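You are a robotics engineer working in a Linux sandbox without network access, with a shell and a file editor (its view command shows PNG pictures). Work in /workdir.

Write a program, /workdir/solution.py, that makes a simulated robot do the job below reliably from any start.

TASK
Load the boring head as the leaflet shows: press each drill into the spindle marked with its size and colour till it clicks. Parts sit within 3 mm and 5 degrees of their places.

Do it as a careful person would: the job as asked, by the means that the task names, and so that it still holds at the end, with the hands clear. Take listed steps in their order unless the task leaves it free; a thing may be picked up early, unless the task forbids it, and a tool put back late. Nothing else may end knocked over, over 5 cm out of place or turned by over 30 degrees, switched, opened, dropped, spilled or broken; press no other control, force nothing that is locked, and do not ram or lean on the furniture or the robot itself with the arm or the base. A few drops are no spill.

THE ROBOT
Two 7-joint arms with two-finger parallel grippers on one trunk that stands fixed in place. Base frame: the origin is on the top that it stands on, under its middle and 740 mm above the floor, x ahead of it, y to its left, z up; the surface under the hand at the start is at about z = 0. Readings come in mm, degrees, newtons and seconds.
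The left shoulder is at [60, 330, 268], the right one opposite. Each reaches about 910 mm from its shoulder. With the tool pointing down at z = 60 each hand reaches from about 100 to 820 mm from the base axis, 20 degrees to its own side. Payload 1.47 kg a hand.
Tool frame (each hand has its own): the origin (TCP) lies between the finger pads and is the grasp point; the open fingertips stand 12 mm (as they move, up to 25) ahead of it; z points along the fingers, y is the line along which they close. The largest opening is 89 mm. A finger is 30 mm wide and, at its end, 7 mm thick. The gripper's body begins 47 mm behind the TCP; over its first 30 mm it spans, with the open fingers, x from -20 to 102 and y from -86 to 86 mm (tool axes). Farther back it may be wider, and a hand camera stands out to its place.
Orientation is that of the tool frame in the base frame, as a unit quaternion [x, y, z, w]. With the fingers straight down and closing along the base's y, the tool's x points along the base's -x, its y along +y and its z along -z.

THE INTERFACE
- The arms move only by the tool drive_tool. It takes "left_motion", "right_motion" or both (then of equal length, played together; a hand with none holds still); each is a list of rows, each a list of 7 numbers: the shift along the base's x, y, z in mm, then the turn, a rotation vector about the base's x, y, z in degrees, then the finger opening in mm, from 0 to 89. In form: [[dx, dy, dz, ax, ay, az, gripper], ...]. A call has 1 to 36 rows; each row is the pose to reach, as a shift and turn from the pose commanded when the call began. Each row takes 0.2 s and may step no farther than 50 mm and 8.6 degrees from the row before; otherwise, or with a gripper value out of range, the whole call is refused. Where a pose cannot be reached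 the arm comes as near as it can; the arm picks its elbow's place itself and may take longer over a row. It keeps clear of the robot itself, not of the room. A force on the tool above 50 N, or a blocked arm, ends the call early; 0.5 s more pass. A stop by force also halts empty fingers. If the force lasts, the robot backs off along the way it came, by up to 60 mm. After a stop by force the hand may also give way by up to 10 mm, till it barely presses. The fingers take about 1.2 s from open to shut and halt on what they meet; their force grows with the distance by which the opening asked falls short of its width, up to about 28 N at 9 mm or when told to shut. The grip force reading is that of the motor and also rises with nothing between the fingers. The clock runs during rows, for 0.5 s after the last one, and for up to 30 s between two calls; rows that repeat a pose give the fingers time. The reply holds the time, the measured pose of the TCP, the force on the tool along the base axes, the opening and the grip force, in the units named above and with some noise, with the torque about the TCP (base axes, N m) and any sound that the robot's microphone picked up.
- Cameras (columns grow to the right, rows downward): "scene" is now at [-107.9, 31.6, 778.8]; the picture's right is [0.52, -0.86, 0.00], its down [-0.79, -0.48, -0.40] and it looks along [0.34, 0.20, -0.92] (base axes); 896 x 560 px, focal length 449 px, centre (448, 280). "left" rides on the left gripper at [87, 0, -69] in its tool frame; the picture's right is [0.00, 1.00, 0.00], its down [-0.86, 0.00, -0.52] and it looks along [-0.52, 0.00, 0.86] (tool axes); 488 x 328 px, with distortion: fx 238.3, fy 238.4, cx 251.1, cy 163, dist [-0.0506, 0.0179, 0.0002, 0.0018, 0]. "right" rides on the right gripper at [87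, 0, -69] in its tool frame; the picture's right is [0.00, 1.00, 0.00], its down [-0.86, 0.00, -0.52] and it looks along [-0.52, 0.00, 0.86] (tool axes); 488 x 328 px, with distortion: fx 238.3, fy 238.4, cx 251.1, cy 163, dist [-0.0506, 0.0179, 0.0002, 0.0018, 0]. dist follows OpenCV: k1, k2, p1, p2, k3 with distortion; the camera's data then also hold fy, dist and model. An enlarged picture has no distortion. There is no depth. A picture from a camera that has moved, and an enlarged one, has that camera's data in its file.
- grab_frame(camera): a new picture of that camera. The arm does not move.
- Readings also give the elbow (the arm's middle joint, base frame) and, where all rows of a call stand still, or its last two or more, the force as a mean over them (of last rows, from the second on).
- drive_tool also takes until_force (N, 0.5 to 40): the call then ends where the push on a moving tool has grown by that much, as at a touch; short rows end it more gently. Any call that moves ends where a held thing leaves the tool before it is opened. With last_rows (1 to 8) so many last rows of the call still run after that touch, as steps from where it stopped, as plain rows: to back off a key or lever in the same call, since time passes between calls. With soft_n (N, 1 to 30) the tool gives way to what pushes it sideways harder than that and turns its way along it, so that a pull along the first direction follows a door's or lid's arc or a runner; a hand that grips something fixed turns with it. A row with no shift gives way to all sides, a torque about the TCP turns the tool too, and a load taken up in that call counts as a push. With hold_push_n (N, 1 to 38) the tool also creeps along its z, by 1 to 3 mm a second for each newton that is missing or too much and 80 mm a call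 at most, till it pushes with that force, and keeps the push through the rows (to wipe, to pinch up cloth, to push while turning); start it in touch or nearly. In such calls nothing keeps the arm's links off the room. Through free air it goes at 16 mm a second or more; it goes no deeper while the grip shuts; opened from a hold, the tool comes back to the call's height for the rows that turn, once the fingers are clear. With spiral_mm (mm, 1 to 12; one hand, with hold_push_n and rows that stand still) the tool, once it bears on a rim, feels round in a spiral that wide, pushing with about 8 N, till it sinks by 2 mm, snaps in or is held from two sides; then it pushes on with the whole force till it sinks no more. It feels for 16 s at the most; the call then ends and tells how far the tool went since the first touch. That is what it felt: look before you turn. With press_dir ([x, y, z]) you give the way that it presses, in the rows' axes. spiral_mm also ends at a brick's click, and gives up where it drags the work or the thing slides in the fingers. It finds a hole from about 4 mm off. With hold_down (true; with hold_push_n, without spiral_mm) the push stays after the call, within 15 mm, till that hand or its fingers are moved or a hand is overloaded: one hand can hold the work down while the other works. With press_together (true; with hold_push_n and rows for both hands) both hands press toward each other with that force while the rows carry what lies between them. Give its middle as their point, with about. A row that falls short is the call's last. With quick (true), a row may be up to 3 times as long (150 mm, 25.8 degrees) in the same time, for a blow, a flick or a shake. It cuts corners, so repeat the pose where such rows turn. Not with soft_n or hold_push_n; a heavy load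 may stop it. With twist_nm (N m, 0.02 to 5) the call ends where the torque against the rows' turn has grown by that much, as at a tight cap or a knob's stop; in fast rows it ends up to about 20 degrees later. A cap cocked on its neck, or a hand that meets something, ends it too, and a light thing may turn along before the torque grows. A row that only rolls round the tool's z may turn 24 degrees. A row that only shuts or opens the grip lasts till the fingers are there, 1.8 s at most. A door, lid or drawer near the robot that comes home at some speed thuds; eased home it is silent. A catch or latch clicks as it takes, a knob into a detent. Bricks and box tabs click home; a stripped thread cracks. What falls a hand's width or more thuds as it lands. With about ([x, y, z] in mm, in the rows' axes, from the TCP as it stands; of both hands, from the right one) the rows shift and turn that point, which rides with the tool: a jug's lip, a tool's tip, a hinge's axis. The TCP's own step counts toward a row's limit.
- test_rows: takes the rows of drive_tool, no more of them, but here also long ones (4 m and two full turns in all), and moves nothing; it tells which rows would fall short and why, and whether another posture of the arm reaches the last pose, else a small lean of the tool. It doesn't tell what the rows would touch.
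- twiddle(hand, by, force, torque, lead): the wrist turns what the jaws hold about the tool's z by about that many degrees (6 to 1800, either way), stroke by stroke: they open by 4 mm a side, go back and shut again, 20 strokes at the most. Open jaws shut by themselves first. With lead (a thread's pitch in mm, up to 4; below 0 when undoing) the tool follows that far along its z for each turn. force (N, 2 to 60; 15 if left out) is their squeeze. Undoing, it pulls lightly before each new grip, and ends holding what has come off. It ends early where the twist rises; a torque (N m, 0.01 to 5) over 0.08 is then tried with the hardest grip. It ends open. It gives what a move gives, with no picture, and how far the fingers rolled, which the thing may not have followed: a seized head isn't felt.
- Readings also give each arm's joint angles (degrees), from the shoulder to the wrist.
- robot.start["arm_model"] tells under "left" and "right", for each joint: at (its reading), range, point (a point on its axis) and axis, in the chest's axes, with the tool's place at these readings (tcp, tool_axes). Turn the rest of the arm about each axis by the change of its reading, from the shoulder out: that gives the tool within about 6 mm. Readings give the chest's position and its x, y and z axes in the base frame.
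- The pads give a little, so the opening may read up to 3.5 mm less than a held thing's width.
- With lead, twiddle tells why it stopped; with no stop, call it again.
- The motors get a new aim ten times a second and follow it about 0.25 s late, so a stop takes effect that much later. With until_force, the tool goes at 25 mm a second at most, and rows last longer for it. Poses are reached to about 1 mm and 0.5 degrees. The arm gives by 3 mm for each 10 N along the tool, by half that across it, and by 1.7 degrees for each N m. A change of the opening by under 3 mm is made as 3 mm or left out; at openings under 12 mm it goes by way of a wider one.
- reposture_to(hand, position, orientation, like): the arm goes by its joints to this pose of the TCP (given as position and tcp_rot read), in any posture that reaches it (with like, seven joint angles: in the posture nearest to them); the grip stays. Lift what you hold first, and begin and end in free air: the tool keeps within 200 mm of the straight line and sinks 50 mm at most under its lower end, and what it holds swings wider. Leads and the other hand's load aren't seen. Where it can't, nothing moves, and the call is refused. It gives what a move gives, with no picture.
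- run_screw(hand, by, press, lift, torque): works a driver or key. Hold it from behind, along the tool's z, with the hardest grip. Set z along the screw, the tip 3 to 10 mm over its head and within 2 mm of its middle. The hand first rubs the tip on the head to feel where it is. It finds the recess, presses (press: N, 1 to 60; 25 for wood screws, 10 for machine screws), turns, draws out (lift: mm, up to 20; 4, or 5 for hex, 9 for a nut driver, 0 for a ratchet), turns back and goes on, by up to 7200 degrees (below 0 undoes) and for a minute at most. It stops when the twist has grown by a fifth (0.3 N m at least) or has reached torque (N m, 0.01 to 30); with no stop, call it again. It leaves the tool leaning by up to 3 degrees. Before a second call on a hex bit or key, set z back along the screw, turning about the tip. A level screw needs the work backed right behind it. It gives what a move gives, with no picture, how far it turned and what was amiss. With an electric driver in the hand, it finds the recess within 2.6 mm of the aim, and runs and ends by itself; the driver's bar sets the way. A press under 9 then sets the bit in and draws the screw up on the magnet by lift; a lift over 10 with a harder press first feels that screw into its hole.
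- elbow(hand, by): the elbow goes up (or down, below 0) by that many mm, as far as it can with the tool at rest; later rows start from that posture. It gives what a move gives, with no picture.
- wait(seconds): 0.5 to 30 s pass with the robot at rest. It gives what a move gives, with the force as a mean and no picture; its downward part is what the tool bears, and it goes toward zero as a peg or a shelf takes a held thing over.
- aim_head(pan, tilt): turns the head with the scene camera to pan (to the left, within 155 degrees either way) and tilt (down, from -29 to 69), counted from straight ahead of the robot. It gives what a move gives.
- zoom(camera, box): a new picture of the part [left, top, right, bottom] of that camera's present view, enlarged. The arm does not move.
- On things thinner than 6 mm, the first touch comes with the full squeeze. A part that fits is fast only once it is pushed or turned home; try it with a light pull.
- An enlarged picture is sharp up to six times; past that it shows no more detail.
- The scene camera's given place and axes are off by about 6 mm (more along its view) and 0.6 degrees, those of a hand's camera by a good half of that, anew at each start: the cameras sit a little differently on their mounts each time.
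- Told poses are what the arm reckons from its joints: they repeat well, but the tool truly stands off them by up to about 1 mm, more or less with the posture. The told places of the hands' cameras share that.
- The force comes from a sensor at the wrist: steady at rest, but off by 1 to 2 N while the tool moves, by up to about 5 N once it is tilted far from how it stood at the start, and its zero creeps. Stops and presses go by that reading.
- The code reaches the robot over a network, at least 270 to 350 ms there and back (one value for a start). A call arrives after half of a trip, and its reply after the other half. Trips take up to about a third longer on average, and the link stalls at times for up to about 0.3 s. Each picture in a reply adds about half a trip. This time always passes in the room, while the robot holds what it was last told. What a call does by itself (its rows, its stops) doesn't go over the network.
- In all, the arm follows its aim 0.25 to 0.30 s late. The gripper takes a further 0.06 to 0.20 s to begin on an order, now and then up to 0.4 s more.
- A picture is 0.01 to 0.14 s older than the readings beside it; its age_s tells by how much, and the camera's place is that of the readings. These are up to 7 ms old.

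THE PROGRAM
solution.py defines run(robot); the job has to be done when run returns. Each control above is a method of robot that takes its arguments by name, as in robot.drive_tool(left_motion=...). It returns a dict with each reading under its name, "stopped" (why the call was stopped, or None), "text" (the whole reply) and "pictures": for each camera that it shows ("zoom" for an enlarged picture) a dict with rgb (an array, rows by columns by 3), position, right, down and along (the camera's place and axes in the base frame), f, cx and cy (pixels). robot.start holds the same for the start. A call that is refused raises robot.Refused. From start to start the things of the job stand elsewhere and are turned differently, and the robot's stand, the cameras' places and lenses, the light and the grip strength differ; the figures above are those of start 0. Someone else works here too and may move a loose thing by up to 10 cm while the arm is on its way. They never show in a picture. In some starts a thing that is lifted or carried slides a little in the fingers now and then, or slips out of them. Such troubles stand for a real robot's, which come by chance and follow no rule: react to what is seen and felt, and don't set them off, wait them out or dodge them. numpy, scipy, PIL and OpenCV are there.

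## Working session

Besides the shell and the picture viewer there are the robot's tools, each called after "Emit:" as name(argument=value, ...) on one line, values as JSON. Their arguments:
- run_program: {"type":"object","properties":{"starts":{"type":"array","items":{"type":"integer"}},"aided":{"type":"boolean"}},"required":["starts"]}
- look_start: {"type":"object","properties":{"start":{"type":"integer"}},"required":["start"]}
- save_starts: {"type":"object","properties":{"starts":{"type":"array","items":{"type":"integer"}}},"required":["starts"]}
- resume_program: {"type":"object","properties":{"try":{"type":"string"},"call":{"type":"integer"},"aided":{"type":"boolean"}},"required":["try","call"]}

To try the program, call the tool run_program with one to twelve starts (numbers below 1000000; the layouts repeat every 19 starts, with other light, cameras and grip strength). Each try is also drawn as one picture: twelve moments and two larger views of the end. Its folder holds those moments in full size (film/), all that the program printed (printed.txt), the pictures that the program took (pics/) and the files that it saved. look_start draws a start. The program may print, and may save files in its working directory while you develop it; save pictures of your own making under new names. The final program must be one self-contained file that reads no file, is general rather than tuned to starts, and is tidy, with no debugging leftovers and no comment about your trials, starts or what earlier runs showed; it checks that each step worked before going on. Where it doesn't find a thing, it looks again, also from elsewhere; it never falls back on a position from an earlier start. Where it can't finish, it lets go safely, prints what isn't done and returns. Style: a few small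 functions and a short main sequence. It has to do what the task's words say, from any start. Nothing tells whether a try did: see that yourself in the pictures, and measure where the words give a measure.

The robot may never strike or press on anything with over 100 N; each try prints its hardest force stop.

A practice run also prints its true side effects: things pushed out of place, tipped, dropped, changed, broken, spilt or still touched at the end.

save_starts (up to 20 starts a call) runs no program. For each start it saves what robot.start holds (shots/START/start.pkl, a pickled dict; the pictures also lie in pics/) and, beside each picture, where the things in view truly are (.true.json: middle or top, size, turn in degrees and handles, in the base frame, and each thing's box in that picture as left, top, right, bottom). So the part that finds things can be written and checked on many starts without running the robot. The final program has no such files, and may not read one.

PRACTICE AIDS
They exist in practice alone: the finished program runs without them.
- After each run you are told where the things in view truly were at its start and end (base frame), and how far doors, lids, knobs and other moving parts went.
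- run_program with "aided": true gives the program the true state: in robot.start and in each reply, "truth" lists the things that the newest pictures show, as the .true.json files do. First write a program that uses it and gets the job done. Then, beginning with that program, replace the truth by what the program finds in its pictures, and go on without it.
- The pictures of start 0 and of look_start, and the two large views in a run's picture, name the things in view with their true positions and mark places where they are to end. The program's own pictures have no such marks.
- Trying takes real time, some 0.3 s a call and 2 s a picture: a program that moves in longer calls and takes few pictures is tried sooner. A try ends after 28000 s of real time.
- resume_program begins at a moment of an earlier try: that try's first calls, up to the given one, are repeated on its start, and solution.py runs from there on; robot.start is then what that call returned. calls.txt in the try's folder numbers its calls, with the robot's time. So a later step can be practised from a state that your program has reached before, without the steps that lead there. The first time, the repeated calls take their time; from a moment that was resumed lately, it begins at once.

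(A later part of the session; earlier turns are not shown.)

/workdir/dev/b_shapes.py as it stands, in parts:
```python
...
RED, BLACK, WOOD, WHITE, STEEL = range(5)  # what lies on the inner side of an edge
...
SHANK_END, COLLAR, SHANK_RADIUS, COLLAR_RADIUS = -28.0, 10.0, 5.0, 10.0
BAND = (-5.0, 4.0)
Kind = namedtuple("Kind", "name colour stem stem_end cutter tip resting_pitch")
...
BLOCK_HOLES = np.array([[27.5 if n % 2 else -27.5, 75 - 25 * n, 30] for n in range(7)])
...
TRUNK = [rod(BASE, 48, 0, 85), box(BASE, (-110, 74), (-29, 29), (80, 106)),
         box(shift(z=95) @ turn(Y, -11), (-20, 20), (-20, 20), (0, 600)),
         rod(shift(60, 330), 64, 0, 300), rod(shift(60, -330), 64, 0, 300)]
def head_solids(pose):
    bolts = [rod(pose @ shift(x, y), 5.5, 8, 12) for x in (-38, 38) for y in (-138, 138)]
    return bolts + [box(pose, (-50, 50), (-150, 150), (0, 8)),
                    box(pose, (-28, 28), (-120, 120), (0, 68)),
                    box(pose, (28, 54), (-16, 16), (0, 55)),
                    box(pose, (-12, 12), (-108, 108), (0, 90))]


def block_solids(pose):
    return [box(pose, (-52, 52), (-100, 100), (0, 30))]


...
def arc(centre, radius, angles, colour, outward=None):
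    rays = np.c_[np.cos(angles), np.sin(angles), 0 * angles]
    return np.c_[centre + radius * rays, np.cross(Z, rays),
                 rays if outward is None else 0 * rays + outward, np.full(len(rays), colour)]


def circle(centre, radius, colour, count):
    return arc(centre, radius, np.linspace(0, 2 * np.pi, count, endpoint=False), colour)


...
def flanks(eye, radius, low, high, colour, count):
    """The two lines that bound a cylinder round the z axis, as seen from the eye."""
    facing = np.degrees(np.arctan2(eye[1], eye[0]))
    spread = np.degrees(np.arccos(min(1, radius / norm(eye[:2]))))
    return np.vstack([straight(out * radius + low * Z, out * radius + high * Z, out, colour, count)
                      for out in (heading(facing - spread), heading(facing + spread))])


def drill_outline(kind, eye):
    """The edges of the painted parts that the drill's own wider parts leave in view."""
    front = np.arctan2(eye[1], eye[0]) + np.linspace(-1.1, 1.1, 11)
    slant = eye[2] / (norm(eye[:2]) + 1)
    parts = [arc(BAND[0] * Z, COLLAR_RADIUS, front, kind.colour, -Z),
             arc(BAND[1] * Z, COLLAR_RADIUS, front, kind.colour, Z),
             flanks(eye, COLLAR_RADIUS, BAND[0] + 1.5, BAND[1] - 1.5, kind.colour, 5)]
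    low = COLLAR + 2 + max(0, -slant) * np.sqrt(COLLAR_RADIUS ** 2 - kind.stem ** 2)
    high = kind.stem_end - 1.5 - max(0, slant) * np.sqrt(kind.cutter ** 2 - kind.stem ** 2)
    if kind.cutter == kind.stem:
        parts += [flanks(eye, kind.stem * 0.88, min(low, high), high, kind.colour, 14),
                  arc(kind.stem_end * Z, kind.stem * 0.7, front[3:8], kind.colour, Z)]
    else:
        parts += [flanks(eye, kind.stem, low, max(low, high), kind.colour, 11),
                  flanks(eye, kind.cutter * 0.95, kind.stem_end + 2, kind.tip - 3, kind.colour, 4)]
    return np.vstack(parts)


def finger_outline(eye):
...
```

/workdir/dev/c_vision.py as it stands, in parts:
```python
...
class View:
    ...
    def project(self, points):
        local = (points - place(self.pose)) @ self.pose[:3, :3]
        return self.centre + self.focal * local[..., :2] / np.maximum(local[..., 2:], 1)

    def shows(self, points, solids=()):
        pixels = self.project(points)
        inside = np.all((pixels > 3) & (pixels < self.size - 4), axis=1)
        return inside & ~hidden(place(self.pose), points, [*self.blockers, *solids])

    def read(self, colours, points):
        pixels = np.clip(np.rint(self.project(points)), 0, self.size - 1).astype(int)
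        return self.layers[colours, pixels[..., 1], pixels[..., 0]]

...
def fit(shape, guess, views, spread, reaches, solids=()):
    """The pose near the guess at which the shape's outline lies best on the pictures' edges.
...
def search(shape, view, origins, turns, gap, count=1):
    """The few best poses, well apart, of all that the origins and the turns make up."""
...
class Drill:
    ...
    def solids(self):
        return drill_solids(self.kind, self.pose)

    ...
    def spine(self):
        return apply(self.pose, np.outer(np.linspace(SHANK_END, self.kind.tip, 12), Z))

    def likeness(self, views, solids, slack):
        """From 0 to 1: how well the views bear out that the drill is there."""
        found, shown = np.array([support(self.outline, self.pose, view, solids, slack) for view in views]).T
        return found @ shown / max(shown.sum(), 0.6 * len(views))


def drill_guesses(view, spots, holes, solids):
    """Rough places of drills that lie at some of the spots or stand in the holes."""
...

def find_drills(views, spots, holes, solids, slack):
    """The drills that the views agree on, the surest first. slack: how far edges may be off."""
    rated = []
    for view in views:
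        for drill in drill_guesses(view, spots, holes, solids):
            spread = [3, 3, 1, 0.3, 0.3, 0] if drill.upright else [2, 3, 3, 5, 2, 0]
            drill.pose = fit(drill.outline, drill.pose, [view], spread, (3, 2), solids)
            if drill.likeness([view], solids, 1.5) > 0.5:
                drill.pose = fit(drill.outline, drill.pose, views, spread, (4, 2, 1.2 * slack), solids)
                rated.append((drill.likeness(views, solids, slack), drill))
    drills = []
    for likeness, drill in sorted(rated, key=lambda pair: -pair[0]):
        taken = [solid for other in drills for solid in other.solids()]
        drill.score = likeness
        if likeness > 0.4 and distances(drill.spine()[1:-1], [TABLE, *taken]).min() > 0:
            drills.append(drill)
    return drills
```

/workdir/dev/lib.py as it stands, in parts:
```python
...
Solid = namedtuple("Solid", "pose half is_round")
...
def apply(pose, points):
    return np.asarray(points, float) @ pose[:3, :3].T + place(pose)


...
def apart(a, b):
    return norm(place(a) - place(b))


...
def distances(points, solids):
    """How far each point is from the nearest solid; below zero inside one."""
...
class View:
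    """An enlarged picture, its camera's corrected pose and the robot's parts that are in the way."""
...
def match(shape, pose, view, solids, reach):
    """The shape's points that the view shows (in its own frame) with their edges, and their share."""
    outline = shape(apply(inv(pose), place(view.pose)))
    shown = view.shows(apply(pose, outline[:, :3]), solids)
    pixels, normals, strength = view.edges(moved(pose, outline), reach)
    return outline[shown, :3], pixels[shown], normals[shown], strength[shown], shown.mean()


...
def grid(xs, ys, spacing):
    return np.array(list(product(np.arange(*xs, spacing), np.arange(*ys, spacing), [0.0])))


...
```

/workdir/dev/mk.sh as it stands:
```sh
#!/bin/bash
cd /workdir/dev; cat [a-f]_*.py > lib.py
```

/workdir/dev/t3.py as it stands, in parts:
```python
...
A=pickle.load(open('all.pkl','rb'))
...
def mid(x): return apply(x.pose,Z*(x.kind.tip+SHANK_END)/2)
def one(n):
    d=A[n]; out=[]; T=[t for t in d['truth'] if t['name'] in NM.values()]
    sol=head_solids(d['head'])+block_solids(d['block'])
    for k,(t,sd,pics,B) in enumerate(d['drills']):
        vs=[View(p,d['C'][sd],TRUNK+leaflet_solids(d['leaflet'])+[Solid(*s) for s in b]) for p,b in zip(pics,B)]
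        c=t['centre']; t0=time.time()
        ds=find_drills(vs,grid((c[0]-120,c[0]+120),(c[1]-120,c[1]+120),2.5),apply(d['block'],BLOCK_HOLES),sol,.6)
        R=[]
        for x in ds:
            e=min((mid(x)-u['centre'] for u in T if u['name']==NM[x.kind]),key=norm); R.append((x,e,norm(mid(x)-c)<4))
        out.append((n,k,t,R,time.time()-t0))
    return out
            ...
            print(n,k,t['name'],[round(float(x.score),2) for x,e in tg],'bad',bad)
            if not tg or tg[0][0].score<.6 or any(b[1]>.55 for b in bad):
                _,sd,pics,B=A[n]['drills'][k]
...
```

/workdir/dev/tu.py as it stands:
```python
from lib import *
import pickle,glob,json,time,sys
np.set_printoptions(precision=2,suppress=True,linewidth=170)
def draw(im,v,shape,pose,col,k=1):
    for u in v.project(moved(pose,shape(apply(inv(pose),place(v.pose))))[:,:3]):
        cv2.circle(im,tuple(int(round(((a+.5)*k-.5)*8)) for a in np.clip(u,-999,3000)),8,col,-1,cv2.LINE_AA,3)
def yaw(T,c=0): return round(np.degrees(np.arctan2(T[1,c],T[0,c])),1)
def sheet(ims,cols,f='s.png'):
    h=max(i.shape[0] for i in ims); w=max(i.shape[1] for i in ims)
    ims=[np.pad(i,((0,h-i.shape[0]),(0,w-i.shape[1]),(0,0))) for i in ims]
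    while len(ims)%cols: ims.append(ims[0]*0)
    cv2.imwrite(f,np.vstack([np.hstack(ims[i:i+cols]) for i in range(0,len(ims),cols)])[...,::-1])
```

View /workdir/dev/s.png

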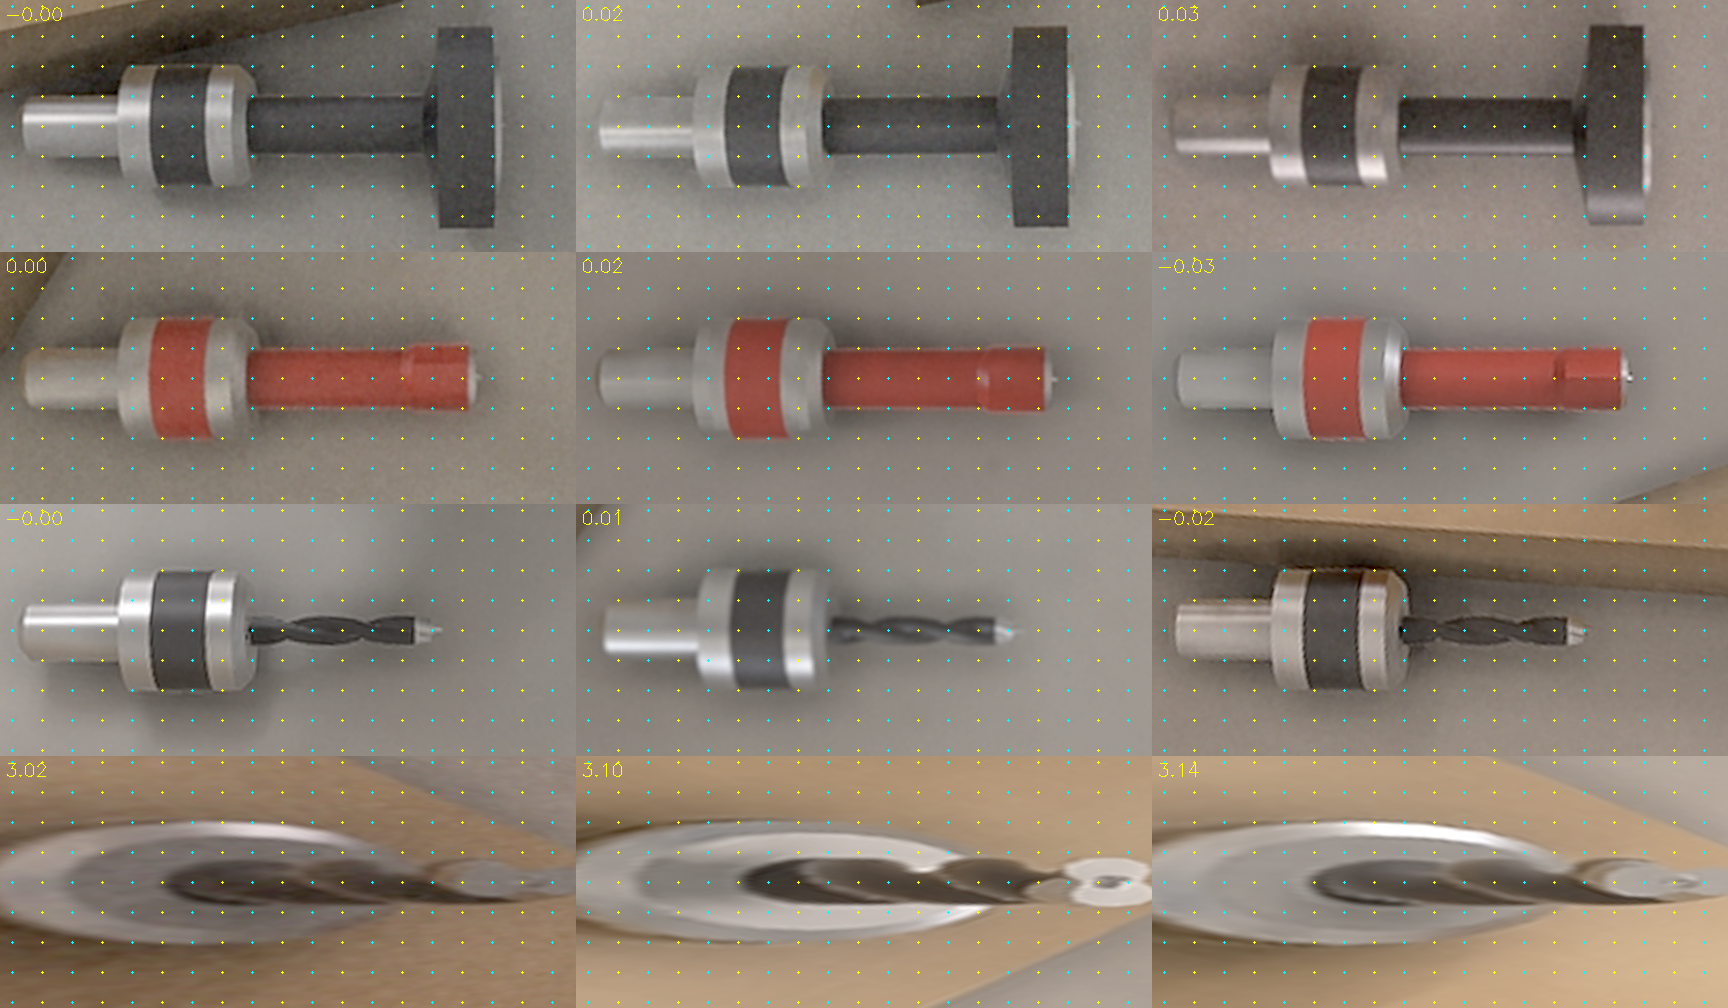

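```bash
cd /workdir/dev; cat > ed.py <<'E'
import re
def sub(f,a,b,cnt=1):
    s=open(f).read(); assert s.count(a)>=1,(f,a); assert cnt!=1 or s.count(a)==1,(f,a,s.count(a)); open(f,'w').write(s.replace(a,b))
def fn(f,name,new):
    """replace a def/class (any indent) by new text"""
    s=open(f).read(); ms=list(re.finditer(r'^( *)(def|class) '+name+r'\b',s,re.M)); assert len(ms)==1,(name,len(ms)); m=ms[0]; ind=len(m.group(1))
    e=re.compile(r'\n+(?= {0,%d}[^ \n)])|\n*\Z'%ind).search(s,m.end())
    open(f,'w').write(s[:m.start()]+(new.strip('\n')+s[e.start():] if new else s[e.end():]))
E
python3 - <<'E'
from ed import *
s=open('b_shapes.py').read()
i=s.index('Kind = '); j=s.index('KINDS = ')
s=s[:i]+'''Kind = namedtuple("Kind", "name colour stem stem_end cutter paint_end tip resting_pitch")
THICK = Kind("black 8 mm drill", BLACK, 3.5, 50.0, 4.0, 52.5, 57.0, 0)
THIN_RED = Kind("red 5 mm drill", RED, 2.15, 36.0, 2.5, 37.0, 41.0, 0)
THIN_BLACK = Kind("black 5 mm drill", BLACK, 2.15, 36.0, 2.5, 37.0, 41.0, 0)
CAM = Kind("red 15 mm borer", RED, 5.0, 36.0, 7.5, 46.0, 47.0, -4)
HINGE = Kind("black 35 mm borer", BLACK, 4.7, 40.0, 17.5, 50.0, 51.0, 8)
'''+s[j:]
open('b_shapes.py','w').write(s)
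fn('b_shapes.py','drill_outline','''
def drill_outline(kind, eye):
    """The edges of the painted parts that the drill's own wider parts leave in view."""
    front = np.arctan2(eye[1], eye[0]) + np.linspace(-1.1, 1.1, 11)
    slant = eye[2] / (norm(eye[:2]) + 1)
    low = COLLAR + 2 + max(0, -slant) * np.sqrt(COLLAR_RADIUS ** 2 - kind.stem ** 2)
    high = kind.stem_end - 1.5 - max(0, slant) * np.sqrt(kind.cutter ** 2 - kind.stem ** 2)
    parts = [arc(BAND[0] * Z, COLLAR_RADIUS, front, kind.colour, -Z),
             arc(BAND[1] * Z, COLLAR_RADIUS, front, kind.colour, Z),
             flanks(eye, COLLAR_RADIUS, BAND[0] + 1.5, BAND[1] - 1.5, kind.colour, 5),
             flanks(eye, kind.stem, min(low, high), high, kind.colour, 11)]
    if kind is not HINGE:
        return np.vstack(parts + [arc(kind.paint_end * Z, 0.85 * kind.stem, front, kind.colour, Z)])
    radius, beside_stem = kind.cutter - 0.8, np.delete(front, [4, 5, 6])
    for z, way, angles in ((kind.stem_end + 1, -1, beside_stem), (kind.paint_end, 1, front)):
        parts.append(arc(z * Z, radius, angles + np.pi * (way * eye[2] > way * z), kind.colour, way * Z))
    return np.vstack(parts + [flanks(eye, radius, kind.stem_end + 2, kind.paint_end - 1, kind.colour, 5)])
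''')
sub('c_vision.py','''    def shows(self, points, solids=()):
        pixels = self.project(points)
        inside = np.all((pixels > 3) & (pixels < self.size - 4), axis=1)
        return inside & ~hidden''','''    def frames(self, points):
        pixels = self.project(points)
        return np.all((pixels > 3) & (pixels < self.size - 4), axis=1)

    def shows(self, points, solids=()):
        return self.frames(points) & ~hidden''')
fn('c_vision.py','find_drills','''
def find_drills(views, spots, holes, solids, slack):
    """The drills that the views agree on, the surest first. slack: how far edges may be off."""
    rated = []
    for view in views:
        for drill in drill_guesses(view, spots, holes, solids):
            if not view.frames(drill.spine()[3:]).all():
                continue
            spread = [3, 3, 1, 0.3, 0.3, 0] if drill.upright else [2, 3, 3, 5, 2, 0]
            drill.pose = fit(drill.outline, drill.pose, [view], spread, (3, 2), solids)
            if drill.likeness([view], solids, 1.5) > 0.6:
                drill.pose = fit(drill.outline, drill.pose, views, spread, (4, 2, 1.2 * slack), solids)
                rated.append((drill.likeness(views, solids, slack), drill))
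    drills = []
    for likeness, drill in sorted(rated, key=lambda pair: -pair[0]):
        drill.score = likeness  # DEBUG
        if likeness > 0.5 and not any(drill.clashes(other) for other in drills):
            drills.append(drill)
    return drills
''')
sub('c_vision.py','''    def likeness(self''','''    def clashes(self, other):
        return apart(self.pose, other.pose) < 17 or distances(self.spine()[1:-1], other.solids()).min() < 0

    def likeness(self''')
E
./mk.sh; sed -i 's/b\[1\]>.55/b[1]>.62/' t3.py; time python3 t3.py
```

```text
38 0 thick drill [0.74] bad [('black 5 ', 0.76, 76), ('black 8 ', 0.69, 3)]
39 0 thick drill [0.84] bad [('black 5 ', 0.62, 113)]
40 1 thin drill [1.0] bad [('black 5 ', 0.59, 54)]
40 3 thin drill [1.0] bad [('black 8 ', 0.59, 79)]
44 0 thick drill [0.82] bad [('black 8 ', 0.7, 3)]
45 1 thin drill [1.0] bad [('black 5 ', 0.63, 78), ('black 5 ', 0.52, 33)]
45 5 hinge borer [0.88] bad [('red 15 m', 0.56, 25)]
46 0 thick drill [0.77] bad [('black 8 ', 0.73, 3), ('black 8 ', 0.65, 94)]
46 4 cam borer [1.0] bad [('black 8 ', 0.71, 95)]
47 0 thick drill [0.79] bad [('black 8 ', 0.54, 92)]
47 5 hinge borer [0.96] bad [('black 8 ', 0.6, 90)]
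48 2 thin drill [0.98] bad [('black 5 ', 0.72, 69)]
49 0 thick drill [0.78] bad [('red 5 mm', 0.5, 22)]
49 1 thin drill [1.0] bad [('black 5 ', 0.6, 93)]
50 0 thick drill [0.84] bad [('red 5 mm', 0.72, 54)]
51 1 thin drill [0.81] bad [('black 8 ', 0.84, 125)]
52 0 thick drill [0.72] bad [('black 5 ', 0.69, 18), ('red 15 m', 0.67, 18), ('red 15 m', 0.54, 31)]
52 2 thin drill [0.92] bad [('black 5 ', 0.57, 29)]
52 5 hinge borer [] bad [('black 8 ', 0.77, 172), ('black 5 ', 0.57, 192)]
56 1 thin drill [0.99] bad [('black 8 ', 0.57, 193)]
56 2 thin drill [1.0] bad [('red 5 mm', 0.68, 44)]
black 8 mm drill 18 [ 0.02  0.03 -0.03 -0.03  0.77] [0.49 0.53 0.54 0.54 0.04] 0.7133499085903168
red 5 mm drill 36 [-0.03  0.03  0.74  0.12  0.99] [0.54 0.67 0.61 0.57 0.04] 0.8114013969898224
red 15 mm borer 18 [-0.09  0.01  0.58  0.31  1.  ] [0.78 0.37 0.47 0.6  0.01] 0.9763038754463196
black 35 mm borer 17 [-0.17  0.    0.17  0.    0.9 ] [0.66 0.51 0.43 0.55 0.04] 0.7978660464286804
black 5 mm drill 17 [-0.18 -0.22  0.64  0.4   0.99] [0.6  0.69 0.47 0.34 0.02] 0.9213640689849854
2.953454260514161 22
real	2m44.706s
user	5m14.064s
sys	0m3.166s
```

View /workdir/dev/s.png

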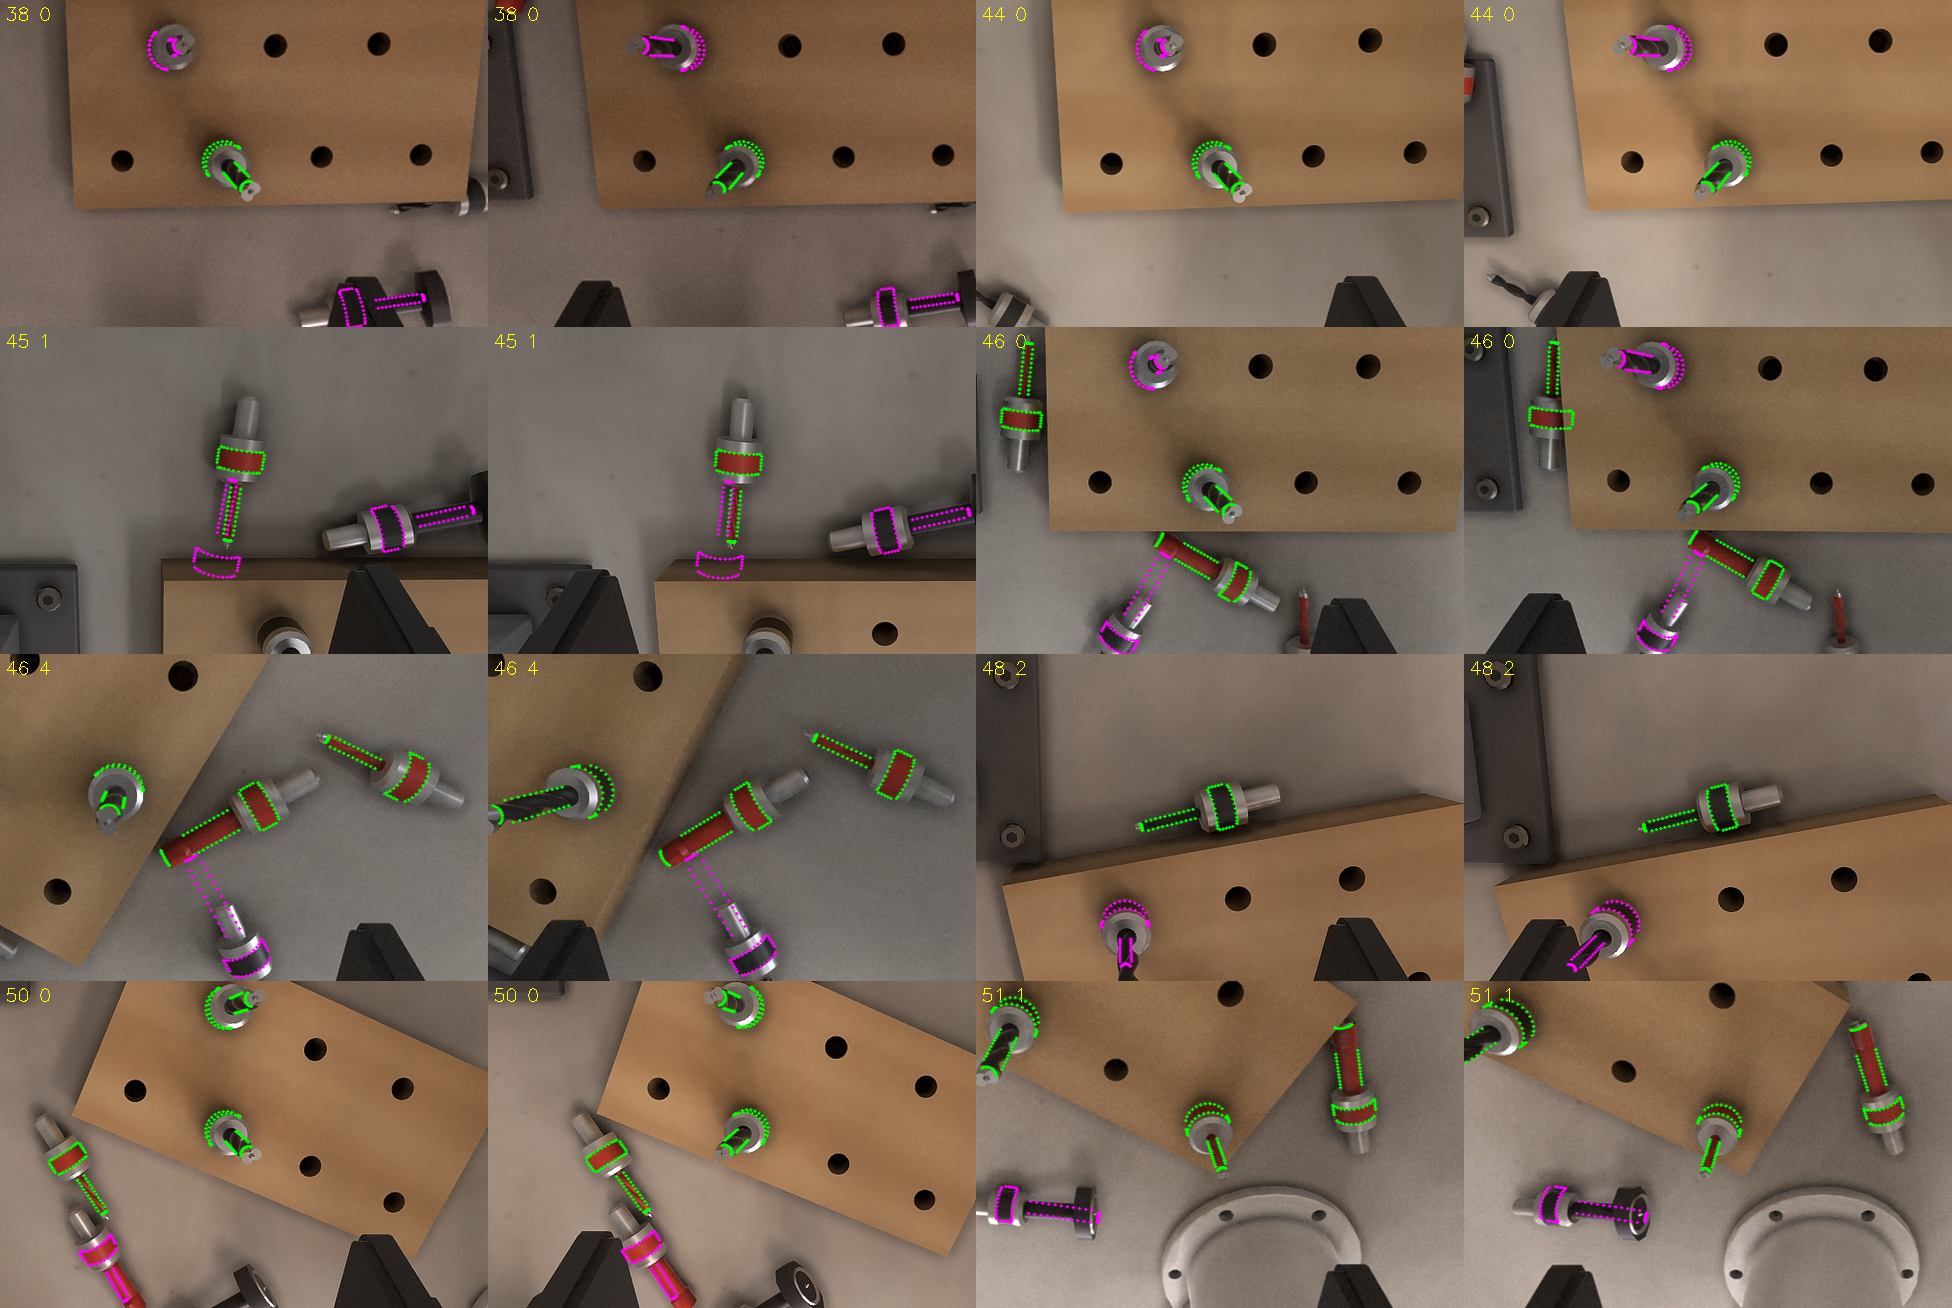

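```bash
cd /workdir/dev; cat > t5.py <<'E'
from t3 import *
ims=[]
for n,k in ((52,5),(51,1),(43,5),(51,5)):
    d=A[n]; t,sd,pics,B=d['drills'][k]; sol=head_solids(d['head'])+block_solids(d['block'])
    c=[u for u in d['truth'] if u['name']=='hinge borer'][0]['centre']
    vs=[View(p,d['C'][sd],TRUNK+[Solid(*s) for s in b]) for p,b in zip(pics,B)]
    for v in vs:
        im=(255*(v.picture['rgb']/255.)**.7).astype('u1'); 
        for x in drill_guesses(v,grid((c[0]-60,c[0]+60),(c[1]-60,c[1]+60),2.5),apply(d['block'],BLOCK_HOLES),sol):
            if x.kind is HINGE:
                x.pose=fit(x.outline,x.pose,vs,[2,3,3,5,2,0],(4,2,.7),sol); print(n,k,mid(x)-c,x.likeness(vs,sol,.6))
                pts,px,nn,s,_=match(x.outline,x.pose,v,sol,.9); off=np.sum((v.project(apply(x.pose,pts))-px)*nn,1)
                for u,g in zip(v.project(apply(x.pose,pts)),s*(abs(off)<.6)): cv2.circle(im,tuple(np.rint(u).astype(int)),1,(0,255,0) if g>.5 else (255,0,0),-1)
                break
        ims.append(im)
sheet(ims,4)
E
python3 t5.py
```

```text
52 5 [ 1.22  0.51 -1.26] 0.6962348818778992
52 5 [0.12 0.69 0.28] 0.7548960447311401
51 1 [1.04 1.11 0.43] 0.7540595829486847
51 1 [ 0.41  1.61 -1.26] 0.7676821351051331
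43 5 [-0.48 -1.21 -0.04] 0.876339465379715
43 5 [-0.48 -1.21 -0.04] 0.876339465379715
51 5 [-0.54  0.48 -0.52] 0.8719747960567474
51 5 [-0.54  0.48 -0.52] 0.8719747960567474
```

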